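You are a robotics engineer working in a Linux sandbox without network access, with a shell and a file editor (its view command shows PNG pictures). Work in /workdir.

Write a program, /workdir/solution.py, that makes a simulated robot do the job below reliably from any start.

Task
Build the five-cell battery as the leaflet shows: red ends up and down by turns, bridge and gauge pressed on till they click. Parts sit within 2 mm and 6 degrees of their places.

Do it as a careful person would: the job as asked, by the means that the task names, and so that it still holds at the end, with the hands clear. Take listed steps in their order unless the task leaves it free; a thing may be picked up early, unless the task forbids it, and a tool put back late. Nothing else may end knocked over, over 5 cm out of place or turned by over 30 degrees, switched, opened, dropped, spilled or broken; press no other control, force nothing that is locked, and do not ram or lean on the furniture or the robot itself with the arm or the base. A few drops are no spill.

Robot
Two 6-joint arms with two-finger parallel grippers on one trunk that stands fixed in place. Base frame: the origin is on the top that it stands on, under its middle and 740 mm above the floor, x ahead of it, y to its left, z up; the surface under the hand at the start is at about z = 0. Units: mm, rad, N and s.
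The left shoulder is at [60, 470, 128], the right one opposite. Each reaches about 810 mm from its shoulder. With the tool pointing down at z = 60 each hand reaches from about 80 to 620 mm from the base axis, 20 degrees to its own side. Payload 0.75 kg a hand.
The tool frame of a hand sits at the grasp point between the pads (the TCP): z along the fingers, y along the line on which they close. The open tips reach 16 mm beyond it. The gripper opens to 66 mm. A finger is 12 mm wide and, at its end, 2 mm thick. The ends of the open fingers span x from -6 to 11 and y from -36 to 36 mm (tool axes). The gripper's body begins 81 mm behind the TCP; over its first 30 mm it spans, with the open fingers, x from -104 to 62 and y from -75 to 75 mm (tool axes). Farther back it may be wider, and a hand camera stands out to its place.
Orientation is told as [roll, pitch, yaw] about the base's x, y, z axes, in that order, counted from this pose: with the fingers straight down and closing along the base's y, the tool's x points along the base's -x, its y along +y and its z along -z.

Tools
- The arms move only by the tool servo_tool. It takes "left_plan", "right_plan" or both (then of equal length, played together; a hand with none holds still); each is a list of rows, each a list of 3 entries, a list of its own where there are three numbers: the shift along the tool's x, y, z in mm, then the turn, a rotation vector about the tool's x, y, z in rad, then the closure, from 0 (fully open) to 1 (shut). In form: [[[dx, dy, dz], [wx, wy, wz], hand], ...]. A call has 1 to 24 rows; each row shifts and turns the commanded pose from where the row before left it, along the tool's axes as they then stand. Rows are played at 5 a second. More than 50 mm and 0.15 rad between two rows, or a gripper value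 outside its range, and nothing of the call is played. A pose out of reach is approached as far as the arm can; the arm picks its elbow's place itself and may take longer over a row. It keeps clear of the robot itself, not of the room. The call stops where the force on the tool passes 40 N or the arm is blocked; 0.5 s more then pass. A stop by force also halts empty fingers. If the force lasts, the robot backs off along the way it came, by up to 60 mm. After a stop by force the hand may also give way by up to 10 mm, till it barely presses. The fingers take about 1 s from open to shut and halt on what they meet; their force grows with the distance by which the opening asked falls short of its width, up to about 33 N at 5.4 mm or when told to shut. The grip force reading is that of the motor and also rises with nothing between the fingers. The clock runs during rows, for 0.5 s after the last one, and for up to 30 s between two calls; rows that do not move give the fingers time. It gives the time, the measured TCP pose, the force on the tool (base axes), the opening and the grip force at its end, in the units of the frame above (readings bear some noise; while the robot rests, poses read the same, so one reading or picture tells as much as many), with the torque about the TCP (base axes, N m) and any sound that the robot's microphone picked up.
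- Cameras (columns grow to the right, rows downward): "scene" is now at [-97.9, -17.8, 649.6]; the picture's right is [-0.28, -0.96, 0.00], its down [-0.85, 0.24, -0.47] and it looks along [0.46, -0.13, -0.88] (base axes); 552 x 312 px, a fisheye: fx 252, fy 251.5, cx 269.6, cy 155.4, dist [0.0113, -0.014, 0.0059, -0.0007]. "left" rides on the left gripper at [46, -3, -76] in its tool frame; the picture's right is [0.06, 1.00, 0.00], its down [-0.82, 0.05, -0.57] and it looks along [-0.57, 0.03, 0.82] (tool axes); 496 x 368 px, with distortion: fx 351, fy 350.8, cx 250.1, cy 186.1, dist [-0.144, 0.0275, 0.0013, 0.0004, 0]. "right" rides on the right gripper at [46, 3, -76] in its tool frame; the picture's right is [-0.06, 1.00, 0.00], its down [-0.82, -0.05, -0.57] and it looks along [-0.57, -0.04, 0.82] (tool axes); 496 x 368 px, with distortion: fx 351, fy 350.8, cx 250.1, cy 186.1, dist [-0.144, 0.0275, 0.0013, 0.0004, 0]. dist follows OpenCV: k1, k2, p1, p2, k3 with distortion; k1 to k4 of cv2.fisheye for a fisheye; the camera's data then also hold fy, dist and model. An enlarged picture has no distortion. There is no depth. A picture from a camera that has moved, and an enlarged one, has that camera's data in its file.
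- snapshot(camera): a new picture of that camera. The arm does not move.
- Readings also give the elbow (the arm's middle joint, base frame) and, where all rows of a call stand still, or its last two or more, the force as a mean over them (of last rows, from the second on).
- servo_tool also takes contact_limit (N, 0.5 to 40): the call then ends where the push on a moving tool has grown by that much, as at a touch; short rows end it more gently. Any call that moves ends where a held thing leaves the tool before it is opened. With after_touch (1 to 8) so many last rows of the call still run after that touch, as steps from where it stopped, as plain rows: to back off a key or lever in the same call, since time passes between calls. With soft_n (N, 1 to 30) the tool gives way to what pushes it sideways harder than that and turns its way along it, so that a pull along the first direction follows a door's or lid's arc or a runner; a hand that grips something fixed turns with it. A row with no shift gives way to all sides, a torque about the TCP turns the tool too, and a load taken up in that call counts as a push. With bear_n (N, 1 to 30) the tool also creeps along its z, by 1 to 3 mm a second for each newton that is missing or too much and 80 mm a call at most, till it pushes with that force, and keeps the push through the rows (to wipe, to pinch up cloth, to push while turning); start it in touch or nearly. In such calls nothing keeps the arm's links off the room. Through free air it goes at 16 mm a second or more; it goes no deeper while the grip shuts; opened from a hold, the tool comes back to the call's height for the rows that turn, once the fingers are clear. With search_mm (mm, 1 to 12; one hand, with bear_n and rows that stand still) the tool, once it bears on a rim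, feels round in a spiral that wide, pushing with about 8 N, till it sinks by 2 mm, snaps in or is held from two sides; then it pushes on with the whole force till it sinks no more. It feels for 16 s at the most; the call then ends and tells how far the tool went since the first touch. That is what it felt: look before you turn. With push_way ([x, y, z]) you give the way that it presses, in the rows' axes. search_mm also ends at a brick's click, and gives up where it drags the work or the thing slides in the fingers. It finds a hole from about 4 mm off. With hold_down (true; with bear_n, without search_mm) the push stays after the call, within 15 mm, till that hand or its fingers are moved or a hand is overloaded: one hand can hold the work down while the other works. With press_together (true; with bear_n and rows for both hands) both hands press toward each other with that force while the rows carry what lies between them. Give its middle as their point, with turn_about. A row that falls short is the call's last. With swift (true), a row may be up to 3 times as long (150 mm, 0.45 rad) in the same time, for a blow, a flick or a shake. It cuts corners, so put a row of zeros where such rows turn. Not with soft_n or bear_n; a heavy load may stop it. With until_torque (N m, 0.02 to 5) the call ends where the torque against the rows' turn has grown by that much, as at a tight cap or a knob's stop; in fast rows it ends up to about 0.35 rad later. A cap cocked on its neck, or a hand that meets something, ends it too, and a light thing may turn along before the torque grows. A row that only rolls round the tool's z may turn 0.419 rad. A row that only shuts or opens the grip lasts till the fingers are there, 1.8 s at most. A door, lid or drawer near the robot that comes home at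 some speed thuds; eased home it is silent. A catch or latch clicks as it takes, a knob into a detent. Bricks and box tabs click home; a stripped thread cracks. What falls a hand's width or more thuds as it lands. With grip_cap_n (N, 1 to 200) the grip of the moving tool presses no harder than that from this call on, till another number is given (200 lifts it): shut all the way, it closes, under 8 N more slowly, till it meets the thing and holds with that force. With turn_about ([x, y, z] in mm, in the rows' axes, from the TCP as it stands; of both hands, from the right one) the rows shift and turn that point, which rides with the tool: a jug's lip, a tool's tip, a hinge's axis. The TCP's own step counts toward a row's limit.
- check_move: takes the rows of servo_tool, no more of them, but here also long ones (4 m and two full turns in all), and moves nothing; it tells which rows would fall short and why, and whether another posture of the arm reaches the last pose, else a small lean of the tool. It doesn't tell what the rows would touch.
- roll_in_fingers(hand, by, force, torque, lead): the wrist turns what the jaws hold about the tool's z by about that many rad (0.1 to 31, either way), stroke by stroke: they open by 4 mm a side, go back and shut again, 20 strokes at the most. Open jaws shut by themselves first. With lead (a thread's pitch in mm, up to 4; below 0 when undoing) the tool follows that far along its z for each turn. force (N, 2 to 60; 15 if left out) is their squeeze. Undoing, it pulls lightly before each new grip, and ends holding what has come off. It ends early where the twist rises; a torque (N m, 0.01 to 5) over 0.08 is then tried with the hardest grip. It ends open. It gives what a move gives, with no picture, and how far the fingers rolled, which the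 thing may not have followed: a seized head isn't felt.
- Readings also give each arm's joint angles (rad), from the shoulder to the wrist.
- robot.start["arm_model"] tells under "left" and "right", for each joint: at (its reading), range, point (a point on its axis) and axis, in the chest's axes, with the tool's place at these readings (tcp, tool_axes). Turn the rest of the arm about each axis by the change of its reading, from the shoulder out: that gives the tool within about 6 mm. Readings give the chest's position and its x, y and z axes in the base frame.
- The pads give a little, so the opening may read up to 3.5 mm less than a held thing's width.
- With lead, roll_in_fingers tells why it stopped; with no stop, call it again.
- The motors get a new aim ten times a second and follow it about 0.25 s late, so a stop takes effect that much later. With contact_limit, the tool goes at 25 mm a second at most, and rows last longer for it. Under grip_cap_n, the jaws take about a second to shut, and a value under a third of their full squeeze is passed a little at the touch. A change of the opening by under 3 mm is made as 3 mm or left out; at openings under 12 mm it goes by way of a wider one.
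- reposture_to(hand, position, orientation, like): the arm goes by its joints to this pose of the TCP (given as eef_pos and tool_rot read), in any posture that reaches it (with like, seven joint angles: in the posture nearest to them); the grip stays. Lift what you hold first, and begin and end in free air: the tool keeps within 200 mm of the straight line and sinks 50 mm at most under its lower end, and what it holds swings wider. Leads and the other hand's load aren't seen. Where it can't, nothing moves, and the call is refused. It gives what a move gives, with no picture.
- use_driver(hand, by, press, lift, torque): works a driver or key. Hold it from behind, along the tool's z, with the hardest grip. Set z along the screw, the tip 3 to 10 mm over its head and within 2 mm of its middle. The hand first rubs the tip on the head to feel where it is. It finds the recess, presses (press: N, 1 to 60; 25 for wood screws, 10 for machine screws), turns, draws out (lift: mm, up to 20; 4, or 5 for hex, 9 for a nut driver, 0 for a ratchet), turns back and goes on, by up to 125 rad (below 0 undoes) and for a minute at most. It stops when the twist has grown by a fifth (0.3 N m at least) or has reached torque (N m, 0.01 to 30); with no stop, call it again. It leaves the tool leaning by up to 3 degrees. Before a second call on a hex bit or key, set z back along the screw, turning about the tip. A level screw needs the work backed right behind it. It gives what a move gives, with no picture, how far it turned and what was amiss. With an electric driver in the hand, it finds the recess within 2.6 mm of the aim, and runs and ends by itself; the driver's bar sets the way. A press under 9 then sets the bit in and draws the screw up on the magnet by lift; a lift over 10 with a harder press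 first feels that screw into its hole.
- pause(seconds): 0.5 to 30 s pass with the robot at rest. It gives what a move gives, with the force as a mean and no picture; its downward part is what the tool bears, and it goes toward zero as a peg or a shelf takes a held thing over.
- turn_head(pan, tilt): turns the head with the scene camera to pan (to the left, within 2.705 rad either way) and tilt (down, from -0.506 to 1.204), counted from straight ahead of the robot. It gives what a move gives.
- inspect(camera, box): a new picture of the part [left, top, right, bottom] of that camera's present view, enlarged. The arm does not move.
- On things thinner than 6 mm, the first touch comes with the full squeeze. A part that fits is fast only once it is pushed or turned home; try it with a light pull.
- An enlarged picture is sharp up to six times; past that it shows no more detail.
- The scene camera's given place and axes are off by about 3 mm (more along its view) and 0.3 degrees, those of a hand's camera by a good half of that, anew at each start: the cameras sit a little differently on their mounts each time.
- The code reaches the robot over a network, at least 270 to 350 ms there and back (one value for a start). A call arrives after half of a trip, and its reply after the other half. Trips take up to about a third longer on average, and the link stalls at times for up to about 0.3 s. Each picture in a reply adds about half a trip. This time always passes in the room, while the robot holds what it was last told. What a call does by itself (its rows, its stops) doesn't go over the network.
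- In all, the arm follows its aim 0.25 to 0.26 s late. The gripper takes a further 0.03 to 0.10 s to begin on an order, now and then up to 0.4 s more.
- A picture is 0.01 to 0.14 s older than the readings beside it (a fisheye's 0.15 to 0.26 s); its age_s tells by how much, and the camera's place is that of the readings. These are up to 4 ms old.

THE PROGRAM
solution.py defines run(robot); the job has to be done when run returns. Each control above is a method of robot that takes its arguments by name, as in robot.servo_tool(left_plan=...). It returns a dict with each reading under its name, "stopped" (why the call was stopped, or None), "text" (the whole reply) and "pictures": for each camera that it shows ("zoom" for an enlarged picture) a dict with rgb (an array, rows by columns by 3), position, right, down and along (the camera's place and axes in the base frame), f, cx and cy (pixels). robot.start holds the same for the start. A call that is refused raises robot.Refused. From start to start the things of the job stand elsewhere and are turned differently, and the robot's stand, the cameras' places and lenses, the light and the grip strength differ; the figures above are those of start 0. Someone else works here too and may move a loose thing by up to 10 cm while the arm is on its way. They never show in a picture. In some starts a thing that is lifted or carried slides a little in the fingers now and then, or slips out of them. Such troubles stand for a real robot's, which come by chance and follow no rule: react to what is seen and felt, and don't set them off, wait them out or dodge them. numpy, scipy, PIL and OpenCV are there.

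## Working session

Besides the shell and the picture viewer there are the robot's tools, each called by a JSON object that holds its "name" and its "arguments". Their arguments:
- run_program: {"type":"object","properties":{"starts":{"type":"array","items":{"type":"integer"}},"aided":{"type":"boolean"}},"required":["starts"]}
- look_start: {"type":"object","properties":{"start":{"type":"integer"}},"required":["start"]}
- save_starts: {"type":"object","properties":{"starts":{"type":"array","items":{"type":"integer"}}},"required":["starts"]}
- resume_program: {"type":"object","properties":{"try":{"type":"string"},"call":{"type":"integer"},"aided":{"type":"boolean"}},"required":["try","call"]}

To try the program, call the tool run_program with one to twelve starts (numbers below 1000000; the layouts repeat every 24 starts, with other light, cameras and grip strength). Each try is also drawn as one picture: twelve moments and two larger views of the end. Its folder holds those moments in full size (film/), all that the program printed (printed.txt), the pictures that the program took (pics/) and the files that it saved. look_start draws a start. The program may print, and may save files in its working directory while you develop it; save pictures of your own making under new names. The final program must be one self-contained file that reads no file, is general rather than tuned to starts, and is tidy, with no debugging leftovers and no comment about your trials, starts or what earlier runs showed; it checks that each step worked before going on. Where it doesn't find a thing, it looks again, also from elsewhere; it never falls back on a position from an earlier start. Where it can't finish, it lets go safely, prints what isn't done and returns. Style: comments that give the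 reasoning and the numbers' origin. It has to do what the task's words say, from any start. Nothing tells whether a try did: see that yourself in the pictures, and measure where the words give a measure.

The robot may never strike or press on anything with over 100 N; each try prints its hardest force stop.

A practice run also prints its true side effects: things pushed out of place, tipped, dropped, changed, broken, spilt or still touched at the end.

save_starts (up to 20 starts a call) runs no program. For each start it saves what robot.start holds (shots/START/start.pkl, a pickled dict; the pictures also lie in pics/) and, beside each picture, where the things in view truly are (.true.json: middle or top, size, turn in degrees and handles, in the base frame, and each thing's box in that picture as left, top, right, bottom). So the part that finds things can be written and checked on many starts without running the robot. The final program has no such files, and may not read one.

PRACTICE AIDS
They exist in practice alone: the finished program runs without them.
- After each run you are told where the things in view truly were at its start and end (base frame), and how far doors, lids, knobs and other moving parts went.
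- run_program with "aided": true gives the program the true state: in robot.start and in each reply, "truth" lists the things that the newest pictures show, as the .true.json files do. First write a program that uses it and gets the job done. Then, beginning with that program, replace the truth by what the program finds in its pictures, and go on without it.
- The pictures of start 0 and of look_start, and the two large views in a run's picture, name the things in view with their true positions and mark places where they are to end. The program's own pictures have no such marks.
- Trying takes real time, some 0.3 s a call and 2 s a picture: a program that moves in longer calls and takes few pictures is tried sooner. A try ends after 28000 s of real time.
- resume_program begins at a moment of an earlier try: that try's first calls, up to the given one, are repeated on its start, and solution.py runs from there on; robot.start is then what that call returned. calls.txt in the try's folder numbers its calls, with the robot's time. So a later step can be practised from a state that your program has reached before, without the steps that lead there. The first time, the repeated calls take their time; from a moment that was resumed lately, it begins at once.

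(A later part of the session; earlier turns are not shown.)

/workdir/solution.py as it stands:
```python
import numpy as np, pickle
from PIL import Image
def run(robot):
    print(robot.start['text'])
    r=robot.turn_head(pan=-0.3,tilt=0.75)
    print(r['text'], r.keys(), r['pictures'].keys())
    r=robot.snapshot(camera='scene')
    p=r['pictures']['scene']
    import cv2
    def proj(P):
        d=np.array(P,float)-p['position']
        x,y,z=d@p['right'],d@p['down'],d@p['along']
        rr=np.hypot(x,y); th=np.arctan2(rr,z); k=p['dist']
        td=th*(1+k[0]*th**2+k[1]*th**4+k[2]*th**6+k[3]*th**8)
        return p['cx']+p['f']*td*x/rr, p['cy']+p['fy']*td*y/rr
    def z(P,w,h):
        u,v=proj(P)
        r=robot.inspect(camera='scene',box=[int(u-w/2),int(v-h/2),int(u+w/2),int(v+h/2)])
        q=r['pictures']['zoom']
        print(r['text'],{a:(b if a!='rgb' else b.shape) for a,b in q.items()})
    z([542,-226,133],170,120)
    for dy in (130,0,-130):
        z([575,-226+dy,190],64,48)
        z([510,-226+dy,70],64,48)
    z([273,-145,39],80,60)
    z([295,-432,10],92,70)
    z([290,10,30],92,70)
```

{"name": "run_program", "arguments": {"starts": [0]}}

```text
start 0: the program ran to its end; ended at 7 s after 12 calls; force stops 0; side effects: none; picture: runs/003_start0/film.png
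truly, at the start (base frame, mm): cell holder middle [273.0, -145.0, 39.0], turned -166.0 degrees; green protection card middle [220.0, -411.0, 25.0], turned -75.0 degrees; purple lithium cell middle [262.0, 10.0, 39.0], turned -90.0 degrees; purple lithium cell middle [262.0, 60.0, 39.0], turned -90.0 degrees; purple lithium cell middle [318.0, -15.0, 39.0], turned -90.0 degrees; purple lithium cell middle [318.0, 35.0, 39.0], turned -90.0 degrees; purple lithium cell middle [157.0, -45.0, 9.0], turned -171.0 degrees; orange cell spacer middle [290.0, -433.0, 11.0], turned -75.0 degrees; orange contact bridge middle [361.0, -400.0, 18.0], turned 88.0 degrees; charge gauge module middle [212.0, -490.0, 13.0], turned -4.0 degrees; pack parts board middle [295.0, -432.0, 10.0], turned -75.0 degrees; blue workshop t-shirt middle [328.0, 307.0, 44.0], its own corners (two of the hem, then the upper outer ends) [[422.0, 316.0, 4.0], [318.0, 288.0, 2.0], [409.0, 436.0, 12.0], [397.0, 248.0, 1.0]], the middle of its top edge [218.0, 340.0, 4.0], 12% lying open; battery leaflet middle [542.0, -226.0, 133.0], turned -89.0 degrees; lamp test box middle [485.0, 735.0, 48.0], turned -90.0 degrees; yellow test lead middle [305.0, 739.0, 3.0]; blue test lead middle [230.0, 739.0, 3.0]
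truly, at the end (base frame, mm): cell holder middle [273.0, -145.0, 39.0], turned -166.0 degrees; green protection card middle [220.0, -411.0, 25.0], turned -75.0 degrees; purple lithium cell middle [262.0, 10.0, 39.0], turned -90.0 degrees; purple lithium cell middle [262.0, 60.0, 39.0], turned -90.0 degrees; purple lithium cell middle [318.0, -15.0, 39.0], turned -90.0 degrees; purple lithium cell middle [318.0, 35.0, 39.0], turned -90.0 degrees; purple lithium cell middle [157.0, -45.0, 9.0], turned -171.0 degrees; orange cell spacer middle [290.0, -433.0, 11.0], turned -75.0 degrees; orange contact bridge middle [361.0, -400.0, 18.0], turned 88.0 degrees; charge gauge module middle [212.0, -490.0, 13.0], turned -4.0 degrees; pack parts board middle [295.0, -432.0, 10.0], turned -75.0 degrees; blue workshop t-shirt middle [328.0, 307.0, 44.0], its own corners (two of the hem, then the upper outer ends) [[422.0, 316.0, 4.0], [318.0, 288.0, 2.0], [409.0, 436.0, 12.0], [397.0, 248.0, 1.0]], the middle of its top edge [218.0, 340.0, 4.0], 12% lying open; battery leaflet middle [542.0, -226.0, 133.0], turned -89.0 degrees; lamp test box middle [485.0, 735.0, 48.0], turned -90.0 degrees; yellow test lead middle [305.0, 739.0, 3.0]; blue test lead middle [230.0, 739.0, 3.0]
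 -0.217 , -0.6824]), 'f': 2059.2, 'cx': 611.8, 'cy': 508.8, 'age_s': 0.254, 'rgb': (552, 552, 3)}
8.17 times; it has an f, cx and cy of its own {'position': array([-80.9, -24.5, 673.9]), 'right': array([-0.2968, -0.9549,  0.    ]), 'down': array([-0.6516,  0.2026, -0.731 ]), 'along': array([ 0.6981, -0.217 , -0.6824]), 'f': 2059.2, 'cx': 550.2, 'cy': 178.2, 'age_s': 0.249, 'rgb': (552, 552, 3)}
8.17 times; it has an f, cx and cy of its own {'position': array([-80.9, -24.5, 673.9]), 'right': array([-0.2968, -0.9549,  0.    ]), 'down': array([-0.6516,  0.2026, -0.731 ]), 'along': array([ 0.6981, -0.217 , -0.6824]), 'f': 2059.2, 'cx': 289.6, 'cy': 571.5, 'age_s': 0.245, 'rgb': (552, 552, 3)}
8.17 times; it has an f, cx and cy of its own {'position': array([-80.9, -24.5, 673.9]), 'right': array([-0.2968, -0.9549,  0.    ]), 'down': array([-0.6516,  0.2026, -0.731 ]), 'along': array([ 0.6981, -0.217 , -0.6824]), 'f': 2059.2, 'cx': 239.2, 'cy': 246.1, 'age_s': 0.247, 'rgb': (552, 552, 3)}
8.17 times; it has an f, cx and cy of its own {'position': array([-80.9, -24.5, 673.9]), 'right': array([-0.2968, -0.9549,  0.    ]), 'down': array([-0.6516,  0.2026, -0.731 ]), 'along': array([ 0.6981, -0.217 , -0.6824]), 'f': 2059.2, 'cx': -18.2, 'cy': 627.2, 'age_s': 0.246, 'rgb': (552, 552, 3)}
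8.17 times; it has an f, cx and cy of its own {'position': array([-80.9, -24.5, 673.9]), 'right': array([-0.2968, -0.9549,  0.    ]), 'down': array([-0.6516,  0.2026, -0.731 ]), 'along': array([ 0.6981, -0.217 , -0.6824]), 'f': 2059.2, 'cx': -46.3, 'cy': 305.0, 'age_s': 0.252, 'rgb': (552, 552, 3)}
6.47 times; it has an f, cx and cy of its own {'position': array([-80.9, -24.5, 673.9]), 'right': array([-0.2968, -0.9549,  0.    ]), 'down': array([-0.6516,  0.2026, -0.731 ]), 'along': array([ 0.6981, -0.217 , -0.6824]), 'f': 1629.8, 'cx': 251.9, 'cy': -211.9, 'age_s': 0.241, 'rgb': (552, 552, 3)}
5.03 times; it has an f, cx and cy of its own {'position': array([-80.9, -24.5, 673.9]), 'right': array([-0.2968, -0.9549,  0.    ]), 'down': array([-0.6516,  0.2026, -0.731 ]), 'along': array([ 0.6981, -0.217 , -0.6824]), 'f': 1268.7, 'cx': -184.6, 'cy': 11.9, 'age_s': 0.247, 'rgb': (552, 552, 3)}
5.25 times; it has an f, cx and cy of its own {'position': array([-80.9, -24.5, 673.9]), 'right': array([-0.2968, -0.9549,  0.    ]), 'down': array([-0.6516,  0.2026, -0.731 ]), 'along': array([ 0.6981, -0.217 , -0.6824]), 'f': 1321.9, 'cx': 576.4, 'cy': -196.8, 'age_s': 0.236, 'rgb': (552, 552, 3)}
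```

```bash
cd /workdir; ls -R runs/003_start0; cat runs/003_start0/calls.txt; head -c 2500 runs/003_start0/printed.txt
```

```text
runs/003_start0:
calls.txt
film
film.png
pics
printed.txt
solution.py

runs/003_start0/film:
00_0s.png
01_0s.png
02_2s.png
03_2s.png
04_2s.png
05_2s.png
06_7s.png
07_7s.png
08_7s.png
09_7s.png
10_7s.png
11_7s.png

runs/003_start0/pics:
000_left.json
000_left.png
000_right.json
000_right.png
000_scene.json
000_scene.png
002_scene.json
002_scene.png
003_zoom.json
003_zoom.png
004_zoom.json
004_zoom.png
005_zoom.json
005_zoom.png
006_zoom.json
006_zoom.png
007_zoom.json
007_zoom.png
008_zoom.json
008_zoom.png
009_zoom.json
009_zoom.png
010_zoom.json
010_zoom.png
011_zoom.json
011_zoom.png
012_zoom.json
012_zoom.png
1 1.4 s turn_head
2 1.8 s snapshot
3 2.3 s inspect
4 2.8 s inspect
5 3.4 s inspect
6 3.9 s inspect
7 4.5 s inspect
8 5.0 s inspect
9 5.5 s inspect
10 6.0 s inspect
11 6.5 s inspect
12 7.0 s inspect
time: 0.0
left_eef_pos: [396.5, 470.3, 243.7]
left_tool_rot: [0.002, 0.009, -0.003]
left_wrist_force: [-0.7, 0.0, 0.6]
left_moment: [0.02, 0.03, -0.03]
left_grip_width: 65.9
left_grasp_force: 0.0
left_joint angles: [0.0, -0.07, 0.0, 1.6, -0.002, 1.62, -0.003]
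left_elbow: [98.0, 470.1, 431.1]
right_eef_pos: [355.5, -419.6, 248.2]
right_tool_rot: [-0.004, 0.005, 0.003]
right_wrist_force: [0.4, -0.1, 0.7]
right_moment: [0.02, -0.03, 0.01]
right_grip_width: 65.9
right_grasp_force: 0.1
right_joint angles: [0.171, -0.192, 0.0, 1.716, -0.003, 1.625, 0.168]
right_elbow: [61.1, -469.9, 434.0]
chest position: [0.1, 0.0, 128.0]
chest axes: [[1.0, 0.0, 0.0], [0.0, 1.0, 0.0], [0.0, 0.0, 1.0]]
head pan, tilt: [-0.281, 1.077]
time: 1.4
left_eef_pos: [396.4, 470.6, 243.5]
left_tool_rot: [0.003, 0.009, -0.003]
left_wrist_force: [1.0, 0.0, 0.5]
left_moment: [0.0, 0.09, -0.02]
left_grip_width: 65.9
left_grasp_force: 0.0
left_joint angles: [0.0, -0.07, 0.0, 1.602, -0.003, 1.62, -0.003]
left_elbow: [98.0, 470.1, 431.1]
right_eef_pos: [355.5, -419.6, 248.2]
right_tool_rot: [-0.004, 0.005, 0.003]
right_wrist_force: [1.4, 0.4, 0.1]
right_moment: [0.05, 0.14, 0.02]
right_grip_width: 65.9
right_grasp_force: 0.0
right_joint angles: [0.171, -0.192, 0.0, 1.716, -0.003, 1.625, 0.168]
right_elbow: [61.1, -469.9, 434.0]
chest position: [0.1, 0.0, 128.0]
chest axes: [[1.0, 0.0, 0.0], [0.0, 1.0, 0.0], [0.0, 0.0, 1.0]]
head pan, tilt: [-0.302, 0.75] dict_keys(['stopped', 'text', 'time', 'left_eef_pos', 'left_tool_rot', 'left_wrist_force', 'left_moment', 'left_grip_width', 'left_grasp_force', 'left_joint angles', 'left_elbow', 'right_eef_pos', 'right_tool_rot', 'right_wrist_force', 'right_moment', 'right_grip_width', 'right_grasp_force', 'right_joint angles', 'right_elbow', 'chest position', 'chest axes', 'head pan, tilt', 'pictures']) dict_keys([])
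3.03 times; it has an f, cx and cy of its own {'position': array([-80.9, -24.5, 673.9]), 'right': array([-0.2968, -0.9549,  0.    ]), 'down': array([-0.6516,  0.2026, -0.731 ]), 'along': array([ 0.6981, -0.217 , -0.6824]), 'f': 763.2, 'cx': 270.9, 'cy': 327.4, 'age_s': 0.225, 'rgb': (552, 552, 3)}
8.17 times; it has an f, cx and cy of its own {'position': array([-80.9, -24.5, 673.9]), 'right': array([-0.2968, -0.9549,  0.    ]), 'down': array([-0.6516,  0.2026, -0.731 ]), 'along': array([ 0.6981, -0.217 , -0.6824]), 'f': 2059.2, 'cx': 611.8, 'cy': 508.8, 'age_s': 0.254, 'rgb': (552, 552, 3)}
8.17 times; it has an f, cx and cy of its own {'positio
```

View /workdir/runs/003_start0/film.png

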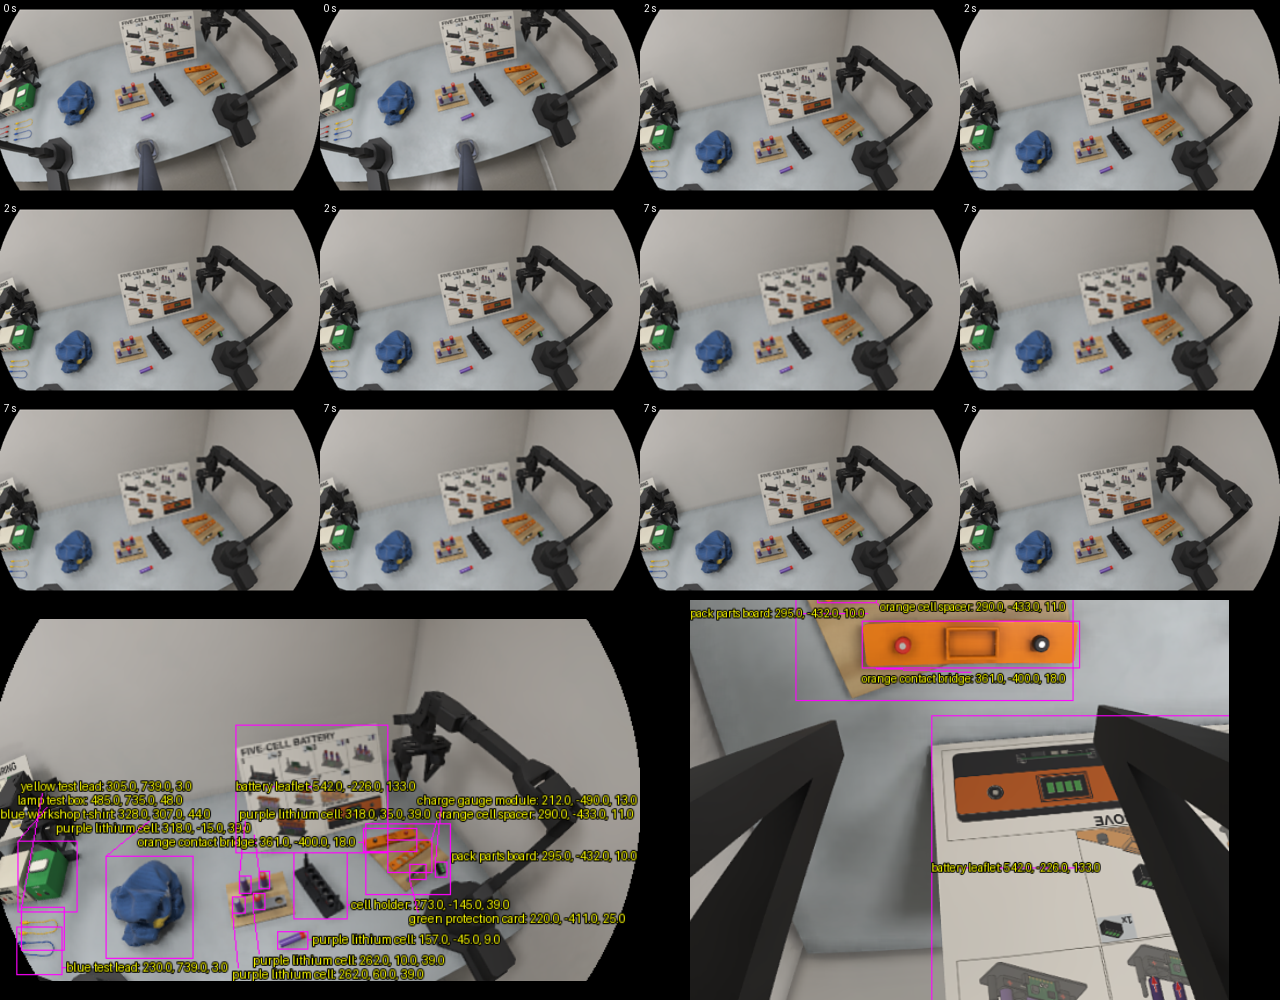

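```bash
cd /workdir; cat > mont.py <<'E'
import sys
from PIL import Image
def mont(files,out,cols=3,scale=1.0):
    ims=[Image.open(f).convert('RGB') for f in files]
    W=max(i.size[0] for i in ims);H=max(i.size[1] for i in ims)
    rows=(len(ims)+cols-1)//cols
    m=Image.new('RGB',(W*cols,H*rows))
    for i,im in enumerate(ims): m.paste(im,((i%cols)*W,(i//cols)*H))
    if scale!=1: m=m.resize((int(m.size[0]*scale),int(m.size[1]*scale)),Image.LANCZOS)
    m.save(out)
if __name__=='__main__':
    mont(sys.argv[4:],sys.argv[1],int(sys.argv[2]),float(sys.argv[3]))
E
p=runs/003_start0/pics; python3 mont.py tmp/a.png 3 1 $p/004_zoom.png $p/006_zoom.png $p/008_zoom.png $p/005_zoom.png $p/007_zoom.png $p/009_zoom.png;  python3 mont.py tmp/b.png 2 1 $p/003_zoom.png $p/010_zoom.png $p/011_zoom.png $p/012_zoom.png
```

```text
(no output)
```

View /workdir/tmp/a.png

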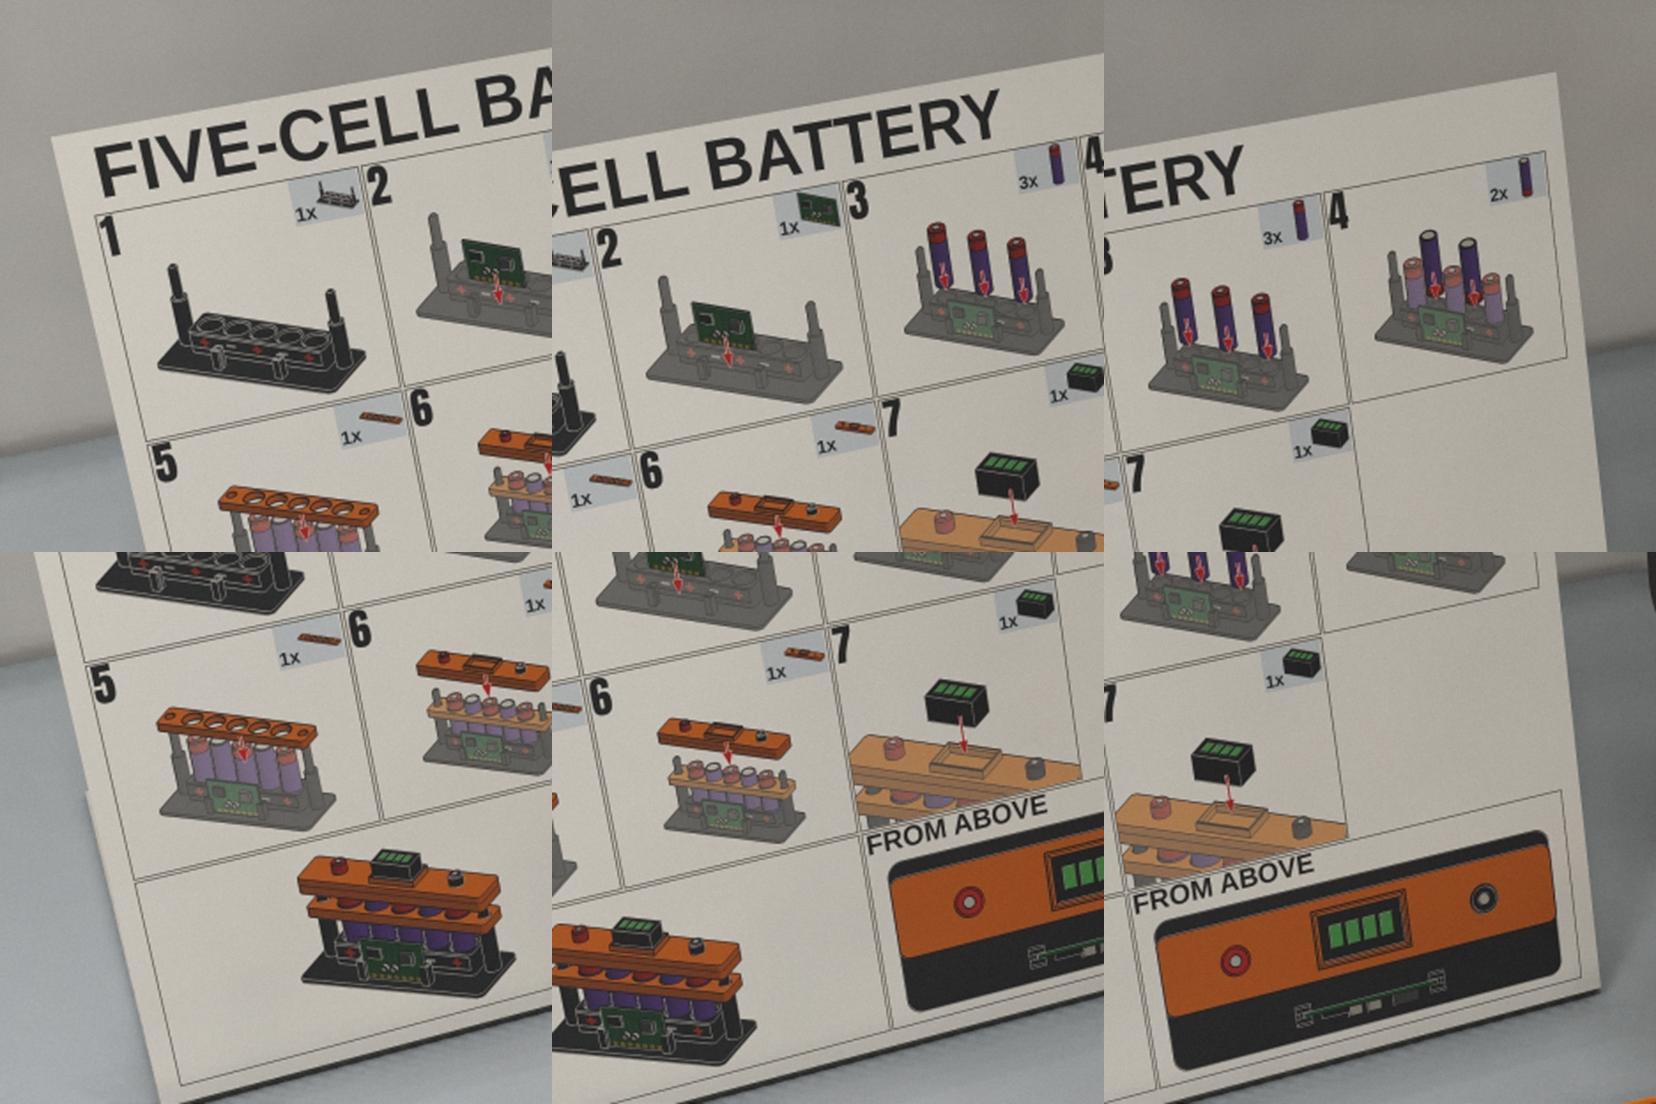

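View /workdir/tmp/b.png

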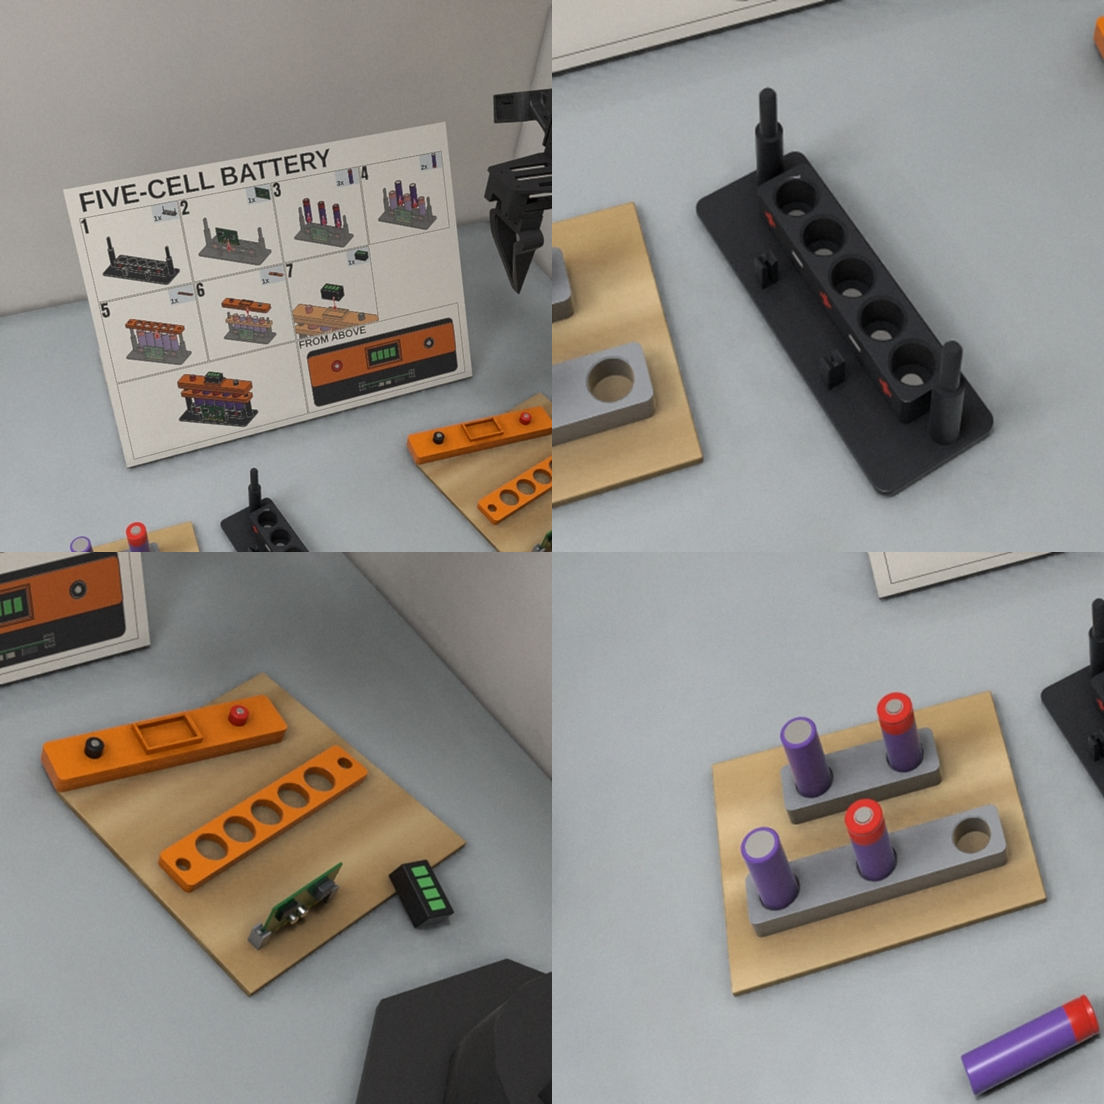

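```bash
cd /workdir; mkdir -p dev; cat > dev/explib.py <<'E'
import numpy as np, pickle, cv2, time
from scipy.spatial.transform import Rotation as Rot
np.set_printoptions(precision=2,suppress=True,linewidth=160)
R0=np.diag([-1.,1,-1])
LOG=[]
def pose(r,h='right'):
    return np.array(r[h+'_eef_pos']), Rot.from_euler('xyz',r[h+'_tool_rot']).as_matrix()@R0
def ori(yaw=0,pitch=0,roll=0):
    return Rot.from_euler('xyz',np.radians([roll,pitch,yaw])).as_matrix()@R0
def proj(p,P):
    d=np.array(P,float)-p['position']
    x,y,z=d@p['right'],d@p['down'],d@p['along']
    rr=np.hypot(x,y); th=np.arctan2(rr,z); k=p['dist']
    td=th*(1+k[0]*th**2+k[1]*th**4+k[2]*th**6+k[3]*th**8)
    return p['cx']+p['f']*td*x/rr, p['cy']+p['fy']*td*y/rr
def rows(p0,Ra,p1,Rb,g,step=30,astep=0.12,n=None):
    w=Rot.from_matrix(Ra.T@Rb).as_rotvec()
    if n is None: n=int(max(1,np.ceil(np.linalg.norm(p1-p0)/step),np.ceil(np.linalg.norm(w)/astep)))
    out=[];R=Ra
    for i in range(n):
        out.append([list(map(float,R.T@(p1-p0)/n)),list(map(float,w/n)),g]); R=R@Rot.from_rotvec(w/n).as_matrix()
    return out
def rec(tag,r,**k):
    LOG.append(dict(tag=tag,r=r,**k)); return r
def dump():
    pickle.dump(LOG,open('log.pkl','wb'))
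E
cat dev/explib.py > solution.py; cat >> solution.py <<'E'
def run(robot):
    r=robot.start
    import os,sys
    print(os.getcwd(),sys.version)
    p,R=pose(r)
    def show(t,r):
        p,R=pose(r); print(t,r['time'],p,np.degrees(r['right_tool_rot']),r['right_wrist_force'],r['right_joint angles'],r['right_grip_width'],r['right_grasp_force'],r['stopped'],list(r['pictures']))
    show('start',r)
    r=robot.servo_tool(right_plan=[[[0,0,0],[0,0,0],0]]); show('zero',r); print(r['text'])
    r=robot.servo_tool(right_plan=[[[0,0,0],[0,0,0],0]]); show('zero',r)
    r=robot.servo_tool(right_plan=rows(p,R,np.array([280,-300,150.]),ori(),0)); show('to 280 -300 150',r); print(r['text'])
    for i in range(2):
        r=robot.servo_tool(right_plan=[[[0,0,0],[0,0,0],0]]); show('zero',r)
    r=robot.pause(seconds=2); show('pause',r)
    for d in ([0,1,0],[0,1,0],[0,1,0],[0,1,0],[0,-1,0],[0,-1,0],[0,-1,0],[0,-1,0],[0,-1,0],[0,-1,0],[1,0,0],[1,0,0],[1,0,0],[1,0,0],[-1,0,0],[-1,0,0],[-1,0,0],[-1,0,0],[0,0,1],[0,0,1],[0,0,1],[0,0,1],[0,0,-1],[0,0,-1],[0,0,-1],[0,0,-1],[0,10,0],[0,-10,0],[10,0,0],[-10,0,0],[0,0,10],[0,0,-10]):
        r=robot.servo_tool(right_plan=[[d,[0,0,0],0]]); show(str(d),r)
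    print(robot.check_move(right_plan=[[[0,300,0],[0,0,0],0],[[0,200,0],[0,0,0],0]]))
    r=robot.turn_head(pan=-0.6,tilt=0.8)
    sc=robot.snapshot(camera='scene')['pictures']['scene']
    def z(P,w):
        u,v=proj(sc,P)
        rec('z',robot.inspect(camera='scene',box=[int(u-w/2),int(v-w/2),int(u+w/2),int(v+w/2)]))
    for yaw,pitch,g in ((0,0,0),(55,0,1),(-35,0,0.5),(55,-60,0.5),(145,0,0.5)):
        p,R=pose(r)
        rr=rows(p,R,np.array([280,-300,150.]),ori(yaw,pitch),g)
        r=robot.servo_tool(right_plan=rr); show(str((yaw,pitch)),r)
        p,R=pose(r)
        z(p-R[:,2]*90,110)
        rec('h',robot.snapshot(camera='right'))
    dump()
E
```

```text
(no output)
```

{"name": "run_program", "arguments": {"starts": [0]}}

```text
start 0: the program ran to its end; ended at 66 s after 56 calls; force stops 0; side effects: none; picture: runs/004_start0/film.png
truly, at the start (base frame, mm): cell holder middle [273.0, -145.0, 39.0], turned -166.0 degrees; green protection card middle [220.0, -411.0, 25.0], turned -75.0 degrees; purple lithium cell middle [262.0, 10.0, 39.0], turned -90.0 degrees; purple lithium cell middle [262.0, 60.0, 39.0], turned -90.0 degrees; purple lithium cell middle [318.0, -15.0, 39.0], turned -90.0 degrees; purple lithium cell middle [318.0, 35.0, 39.0], turned -90.0 degrees; purple lithium cell middle [157.0, -45.0, 9.0], turned -171.0 degrees; orange cell spacer middle [290.0, -433.0, 11.0], turned -75.0 degrees; orange contact bridge middle [361.0, -400.0, 18.0], turned 88.0 degrees; charge gauge module middle [212.0, -490.0, 13.0], turned -4.0 degrees; pack parts board middle [295.0, -432.0, 10.0], turned -75.0 degrees; blue workshop t-shirt middle [328.0, 307.0, 44.0], its own corners (two of the hem, then the upper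 outer ends) [[422.0, 316.0, 4.0], [318.0, 288.0, 2.0], [409.0, 436.0, 12.0], [397.0, 248.0, 1.0]], the middle of its top edge [218.0, 340.0, 4.0], 12% lying open; battery leaflet middle [542.0, -226.0, 133.0], turned -89.0 degrees; lamp test box middle [485.0, 735.0, 48.0], turned -90.0 degrees; yellow test lead middle [305.0, 739.0, 3.0]; blue test lead middle [230.0, 739.0, 3.0]
truly, at the end (base frame, mm): cell holder middle [273.0, -145.0, 39.0], turned -166.0 degrees; green protection card middle [220.0, -411.0, 25.0], turned -75.0 degrees; purple lithium cell middle [262.0, 10.0, 39.0], turned -90.0 degrees; purple lithium cell middle [262.0, 60.0, 39.0], turned -90.0 degrees; purple lithium cell middle [318.0, -15.0, 39.0], turned -90.0 degrees; purple lithium cell middle [318.0, 35.0, 39.0], turned -90.0 degrees; purple lithium cell middle [157.0, -45.0, 9.0], turned -171.0 degrees; orange cell spacer middle [290.0, -433.0, 11.0], turned -75.0 degrees; orange contact bridge middle [361.0, -400.0, 18.0], turned 88.0 degrees; charge gauge module middle [212.0, -490.0, 13.0], turned -4.0 degrees; pack parts board middle [295.0, -432.0, 10.0], turned -75.0 degrees; blue workshop t-shirt middle [328.0, 307.0, 44.0], its own corners (two of the hem, then the upper outer ends) [[422.0, 316.0, 4.0], [318.0, 288.0, 2.0], [409.0, 436.0, 12.0], [397.0, 248.0, 1.0]], the middle of its top edge [218.0, 340.0, 4.0], 12% lying open; battery leaflet middle [542.0, -226.0, 133.0], turned -89.0 degrees; lamp test box middle [485.0, 735.0, 48.0], turned -90.0 degrees; cell rack board middle [290.0, 10.0, 11.0], turned -90.0 degrees; yellow test lead middle [305.0, 739.0, 3.0]
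9 0.1 None []
[0, 0, -1] 33.6 [ 280.8 -302.2  146.6] [-0.29 -0.4   0.11] [1.2, 0.9, 1.0] [0.656, -0.229, 0.0, 2.094, -0.007, 1.274, 0.654] 65.9 0.1 None []
[0, 0, -1] 34.6 [ 280.7 -302.3  146.5] [-0.34 -0.29  0.11] [0.4, -0.3, -0.6] [0.656, -0.229, 0.0, 2.096, -0.007, 1.274, 0.654] 65.9 0.1 None []
[0, 0, -1] 35.7 [ 280.2 -302.8  146.6] [-0.4  -0.23  0.11] [-0.3, -0.5, -1.2] [0.656, -0.23, 0.0, 2.094, -0.007, 1.278, 0.654] 65.9 0.0 None []
[0, 0, -1] 36.7 [ 279.3 -302.8  147.1] [-0.52  0.    0.11] [-1.2, -1.0, -1.5] [0.656, -0.23, 0.0, 2.094, -0.007, 1.283, 0.654] 65.9 0.0 None []
[0, 10, 0] 37.8 [ 278.4 -295.3  150.1] [-0.17 -0.52  0.17] [-2.9, -1.9, -1.8] [0.679, -0.227, 0.0, 2.08, -0.007, 1.283, 0.677] 65.9 0.0 None []
[0, -10, 0] 38.9 [ 281.6 -299.9  150.5] [-0.17 -0.4   0.11] [1.2, 0.1, 0.6] [0.66, -0.227, 0.0, 2.08, -0.007, 1.285, 0.658] 65.9 0.1 None []
[10, 0, 0] 40.0 [ 273.4 -301.8  147.7] [-0.57  0.    0.11] [3.1, 2.8, 1.0] [0.672, -0.243, 0.0, 2.105, -0.007, 1.286, 0.672] 65.9 0.0 None []
[-10, 0, 0] 41.0 [ 276.5 -304.9  148.6] [-0.4  -0.11  0.11] [-1.0, -0.7, -1.3] [0.656, -0.244, 0.0, 2.103, -0.007, 1.286, 0.656] 65.9 0.0 None []
[0, 0, 10] 42.0 [ 280.4 -303.3  146. ] [ 0.11 -0.92  0.11] [0.4, -0.1, 1.4] [0.653, -0.239, 0.0, 2.107, -0.007, 1.26, 0.651] 65.9 0.0 None []
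[0, 0, -10] 43.1 [ 278.8 -304.9  147.5] [-0.34 -0.17  0.11] [-2.0, -1.5, -1.3] [0.651, -0.239, 0.0, 2.101, -0.007, 1.279, 0.651] 65.9 0.1 None []
{'stopped': None, 'text': 'right hand would fall short: row 2 (row 2: the arm is stretched; short by 150.0 mm and 0.0 rad; no clear posture reaches the last pose from here)', 'right hand would fall short': 'row 2 (row 2: the arm is stretched; short by 150.0 mm and 0.0 rad; no clear posture reaches the last pose from here)', 'pictures': {}}
(0, 0) 46.7 [ 279.3 -300.7  151.6] [-0.11 -0.52  0.23] [-2.3, -2.7, -0.3] [0.661, -0.236, 0.0, 2.086, -0.007, 1.288, 0.66] 65.9 0.1 None []
(55, 0) 50.2 [ 280.4 -298.5  150.3] [ 0.4   0.11 54.2 ] [-2.1, -2.5, -1.9] [0.656, -0.222, 0.0, 2.075, 0.007, 1.293, -0.291] 0.0 25.6 None []
(-35, 0) 54.7 [ 282.1 -298.   150.8] [  0.     0.   -33.92] [1.2, 1.4, 0.7] [0.658, -0.222, 0.0, 2.073, 0.002, 1.29, 1.248] 33.0 0.0 None []
(55, -60) 59.8 [ 279.8 -299.5  155. ] [ -2.01 -60.79  56.09] [0.2, 0.6, 2.4] [0.246, -0.675, 0.0, 2.758, 1.401, 0.6, -1.772] 33.0 0.1 None []
(145, 0) 64.9 [ 277.3 -302.7  144.5] [  0.57  -0.97 144.73] [-3.7, -2.4, -2.1] [0.646, -0.225, 0.0, 2.1, 0.014, 1.283, -1.883] 33.0 0.1 None []
```

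```bash
cd /workdir; grep -v "^left_\|^chest\|^head" runs/004_start0/printed.txt | head -70; p=runs/004_start0/pics; python3 mont.py tmp/a.png 3 1 $p/*zoom.png $(ls $p/*right.png | tail -4 | head -1)
```

```text
/workdir/runs/004_start0 3.13.15 (main, Aug  5 2026, 12:25:43) [GCC 15.3.0]
start 0.0 [ 355.5 -419.6  248.2] [-0.23  0.29  0.17] [0.4, -0.1, 0.7] [0.171, -0.192, 0.0, 1.716, -0.003, 1.625, 0.168] 65.9 0.1 None ['scene', 'right', 'left']
zero 0.9 [ 355.5 -419.6  248.2] [-0.23  0.29  0.17] [1.9, 1.8, 1.1] [0.171, -0.192, 0.0, 1.716, -0.003, 1.625, 0.168] 65.9 0.2 None []
time: 0.9
right_eef_pos: [355.5, -419.6, 248.2]
right_tool_rot: [-0.004, 0.005, 0.003]
right_wrist_force: [1.9, 1.8, 1.1]
right_mean force: [0.54, 0.11, 0.73]
right_moment: [-0.01, 0.08, 0.0]
right_grip_width: 65.9
right_grasp_force: 0.2
right_joint angles: [0.171, -0.192, 0.0, 1.716, -0.003, 1.625, 0.168]
right_elbow: [61.1, -469.9, 434.0]
right joints allow a turn about the tool's z of: [2.793, -3.142]
zero 2.0 [ 355.5 -419.6  248.2] [-0.23  0.29  0.17] [1.0, -0.4, 0.4] [0.171, -0.192, 0.0, 1.716, -0.003, 1.625, 0.168] 65.9 0.0 None []
to 280 -300 150 4.0 [ 281.1 -300.7  151.9] [-0.4  -0.23  0.11] [1.7, 2.1, 1.2] [0.66, -0.227, 0.0, 2.075, -0.007, 1.297, 0.658] 65.9 0.1 None []
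time: 4.0
right_eef_pos: [281.1, -300.7, 151.9]
right_tool_rot: [-0.007, -0.004, 0.002]
right_wrist_force: [1.7, 2.1, 1.2]
right_moment: [0.0, 0.09, 0.02]
right_grip_width: 65.9
right_grasp_force: 0.1
right_joint angles: [0.66, -0.227, 0.0, 2.075, -0.007, 1.297, 0.658]
right_elbow: [52.0, -475.9, 433.9]
right joints allow a turn about the tool's z of: [2.269, -3.665]
zero 5.2 [ 280.4 -300.3  151.4] [-0.4  -0.23  0.17] [1.5, 0.8, 0.7] [0.661, -0.227, 0.0, 2.077, -0.007, 1.295, 0.66] 65.9 0.1 None []
zero 6.2 [ 280.2 -300.4  151.2] [-0.52 -0.11  0.17] [0.5, 0.3, 1.4] [0.663, -0.227, 0.0, 2.079, -0.007, 1.295, 0.66] 65.9 0.1 None []
pause 9.1 [ 280.  -300.3  150.7] [-0.52 -0.11  0.17] [2.2, -0.4, 1.3] [0.663, -0.227, 0.0, 2.08, -0.009, 1.293, 0.66] 65.9 0.1 None []
[0, 1, 0] 10.1 [ 279.6 -299.9  150.6] [-0.52 -0.11  0.17] [0.0, 0.0, 1.2] [0.665, -0.227, 0.0, 2.08, -0.009, 1.293, 0.663] 65.9 0.1 None []
[0, 1, 0] 11.3 [ 279.2 -299.9  150.6] [-0.52 -0.11  0.17] [-0.7, -1.1, 0.5] [0.667, -0.227, 0.0, 2.08, -0.009, 1.293, 0.665] 65.9 0.0 None []
[0, 1, 0] 12.3 [ 278.9 -298.8  150.5] [-0.52 -0.11  0.17] [-0.8, -1.4, 0.1] [0.668, -0.227, 0.0, 2.08, -0.009, 1.293, 0.668] 65.9 0.0 None []
[0, 1, 0] 13.4 [ 278.5 -297.8  150.6] [-0.52 -0.11  0.17] [-2.1, -2.0, -0.7] [0.672, -0.227, 0.0, 2.079, -0.009, 1.293, 0.672] 65.9 0.1 None []
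[0, -1, 0] 14.5 [ 278.6 -297.7  150.8] [-0.52 -0.23  0.17] [-1.3, -1.1, -0.6] [0.672, -0.227, 0.0, 2.079, -0.009, 1.293, 0.672] 65.9 0.2 None []
[0, -1, 0] 15.5 [ 278.8 -297.9  150.9] [-0.52 -0.23  0.11] [0.5, 0.1, 0.7] [0.672, -0.227, 0.0, 2.079, -0.009, 1.293, 0.672] 65.9 0.1 None []
[0, -1, 0] 16.6 [ 279.8 -299.4  150.9] [-0.52 -0.23  0.11] [-0.3, -0.1, 0.4] [0.667, -0.227, 0.0, 2.079, -0.009, 1.293, 0.667] 65.9 0.1 None []
[0, -1, 0] 17.6 [ 280.2 -300.2  150.9] [-0.52 -0.23  0.11] [0.3, 0.6, 0.6] [0.663, -0.227, 0.0, 2.079, -0.009, 1.293, 0.663] 65.9 0.0 None []
[0, -1, 0] 18.7 [ 280.1 -300.2  150.8] [-0.52 -0.23  0.11] [0.1, 1.1, 1.2] [0.663, -0.227, 0.0, 2.079, -0.009, 1.293, 0.663] 65.9 0.1 None []
[0, -1, 0] 19.8 [ 280.6 -301.1  150.3] [-0.52 -0.23  0.11] [1.4, 1.5, 1.4] [0.66, -0.227, 0.0, 2.08, -0.009, 1.293, 0.66] 65.9 0.0 None []
[1, 0, 0] 20.9 [ 280.3 -301.8  149.7] [-0.57 -0.11  0.11] [1.1, 1.6, 1.4] [0.658, -0.227, 0.0, 2.082, -0.009, 1.292, 0.658] 65.9 0.0 None []
[1, 0, 0] 22.0 [ 279.9 -301.8  148.8] [-0.57  0.    0.11] [2.1, 2.4, 1.3] [0.658, -0.227, 0.0, 2.086, -0.007, 1.29, 0.658] 65.9 0.1 None []
[1, 0, 0] 23.1 [ 279.7 -301.9  148.6] [-0.57  0.    0.11] [1.9, 1.7, 1.9] [0.658, -0.227, 0.0, 2.087, -0.007, 1.288, 0.658] 65.9 0.3 None []
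[1, 0, 0] 24.1 [ 278.4 -302.3  147.3] [-0.69  0.23  0.17] [2.3, 1.4, 1.0] [0.66, -0.229, 0.0, 2.093, -0.007, 1.288, 0.658] 65.9 0.1 None []
[-1, 0, 0] 25.1 [ 278.3 -302.4  147.2] [-0.69  0.23  0.17] [2.1, 1.1, -0.1] [0.66, -0.229, 0.0, 2.093, -0.007, 1.288, 0.658] 65.9 0.1 None []
[-1, 0, 0] 26.2 [ 278.2 -302.5  147.1] [-0.69  0.23  0.17] [1.6, 1.8, -0.1] [0.66, -0.229, 0.0, 2.093, -0.007, 1.288, 0.658] 65.9 0.1 None []
[-1, 0, 0] 27.3 [ 278.2 -302.5  147.1] [-0.69  0.23  0.17] [0.3, 0.8, -0.8] [0.66, -0.229, 0.0, 2.094, -0.007, 1.286, 0.658] 65.9 0.0 None []
[-1, 0, 0] 28.3 [ 278.4 -302.8  147.2] [-0.69  0.23  0.06] [-0.3, 0.3, -0.1] [0.658, -0.229, 0.0, 2.094, -0.007, 1.286, 0.658] 65.9 0.0 None []
[0, 0, 1] 29.4 [ 279.  -303.3  147.1] [-0.63  0.11  0.06] [-0.6, 0.0, -0.6] [0.656, -0.229, 0.0, 2.093, -0.007, 1.286, 0.656] 65.9 0.1 None []
[0, 0, 1] 30.4 [ 279.7 -302.8  147.1] [-0.52 -0.11  0.06] [-0.2, 0.8, 0.3] [0.656, -0.229, 0.0, 2.093, -0.007, 1.283, 0.654] 65.9 0.0 None []
[0, 0, 1] 31.5 [ 280.5 -302.5  147. ] [-0.4  -0.23  0.06] [1.6, 1.0, 0.6] [0.656, -0.229, 0.0, 2.093, -0.007, 1.279, 0.654] 65.9 0.0 None []
[0, 0, 1] 32.6 [ 281.  -302.1  146.8] [-0.17 -0.4   0.11] [2.1, 1.3, 1.5] [0.656, -0.229, 0.0, 2.094, -0.007, 1.274, 0.654] 65.9 0.1 None []
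[0, 0, -1] 33.6 [ 280.8 -302.2  146.6] [-0.29 -0.4   0.11] [1.2, 0.9, 1.0] [0.656, -0.229, 0.0, 2.094, -0.007, 1.274, 0.654] 65.9 0.1 None []
[0, 0, -1] 34.6 [ 280.7 -302.3  146.5] [-0.34 -0.29  0.11] [0.4, -0.3, -0.6] [0.656, -0.229, 0.0, 2.096, -0.007, 1.274, 0.654] 65.9 0.1 None []
[0, 0, -1] 35.7 [ 280.2 -302.8  146.6] [-0.4  -0.23  0.11] [-0.3, -0.5, -1.2] [0.656, -0.23, 0.0, 2.094, -0.007, 1.278, 0.654] 65.9 0.0 None []
[0, 0, -1] 36.7 [ 279.3 -302.8  147.1] [-0.52  0.    0.11] [-1.2, -1.0, -1.5] [0.656, -0.23, 0.0, 2.094, -0.007, 1.283, 0.654] 65.9 0.0 None []
[0, 10, 0] 37.8 [ 278.4 -295.3  150.1] [-0.17 -0.52  0.17] [-2.9, -1.9, -1.8] [0.679, -0.227, 0.0, 2.08, -0.007, 1.283, 0.677] 65.9 0.0 None []
[0, -10, 0] 38.9 [ 281.6 -299.9  150.5] [-0.17 -0.4   0.11] [1.2, 0.1, 0.6] [0.66, -0.227, 0.0, 2.08, -0.007, 1.285, 0.658] 65.9 0.1 None []
[10, 0, 0] 40.0 [ 273.4 -301.8  147.7] [-0.57  0.    0.11] [3.1, 2.8, 1.0] [0.672, -0.243, 0.0, 2.105, -0.007, 1.286, 0.672] 65.9 0.0 None []
[-10, 0, 0] 41.0 [ 276.5 -304.9  148.6] [-0.4  -0.11  0.11] [-1.0, -0.7, -1.3] [0.656, -0.244, 0.0, 2.103, -0.007, 1.286, 0.656] 65.9 0.0 None []
[0, 0, 10] 42.0 [ 280.4 -303.3  146. ] [ 0.11 -0.92  0.11] [0.4, -0.1, 1.4] [0.653, -0.239, 0.0, 2.107, -0.007, 1.26, 0.651] 65.9 0.0 None []
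[0, 0, -10] 43.1 [ 278.8 -304.9  147.5] [-0.34 -0.17  0.11] [-2.0, -1.5, -1.3] [0.651, -0.239, 0.0, 2.101, -0.007, 1.279, 0.651] 65.9 0.1 None []
{'stopped': None, 'text': 'right hand would fall short: row 2 (row 2: the arm is stretched; short by 150.0 mm and 0.0 rad; no clear posture reaches the last pose from here)', 'right hand would fall short': 'row 2 (row 2: the arm is stretched; short by 150.0 mm and 0.0 rad; no clear posture reaches the last pose from here)', 'pictures': {}}
(0, 0) 46.7 [ 279.3 -300.7  151.6] [-0.11 -0.52  0.23] [-2.3, -2.7, -0.3] [0.661, -0.236, 0.0, 2.086, -0.007, 1.288, 0.66] 65.9 0.1 None []
(55, 0) 50.2 [ 280.4 -298.5  150.3] [ 0.4   0.11 54.2 ] [-2.1, -2.5, -1.9] [0.656, -0.222, 0.0, 2.075, 0.007, 1.293, -0.291] 0.0 25.6 None []
(-35, 0) 54.7 [ 282.1 -298.   150.8] [  0.     0.   -33.92] [1.2, 1.4, 0.7] [0.658, -0.222, 0.0, 2.073, 0.002, 1.29, 1.248] 33.0 0.0 None []
(55, -60) 59.8 [ 279.8 -299.5  155. ] [ -2.01 -60.79  56.09] [0.2, 0.6, 2.4] [0.246, -0.675, 0.0, 2.758, 1.401, 0.6, -1.772] 33.0 0.1 None []
(145, 0) 64.9 [ 277.3 -302.7  144.5] [  0.57  -0.97 144.73] [-3.7, -2.4, -2.1] [0.646, -0.225, 0.0, 2.1, 0.014, 1.283, -1.883] 33.0 0.1 None []
```

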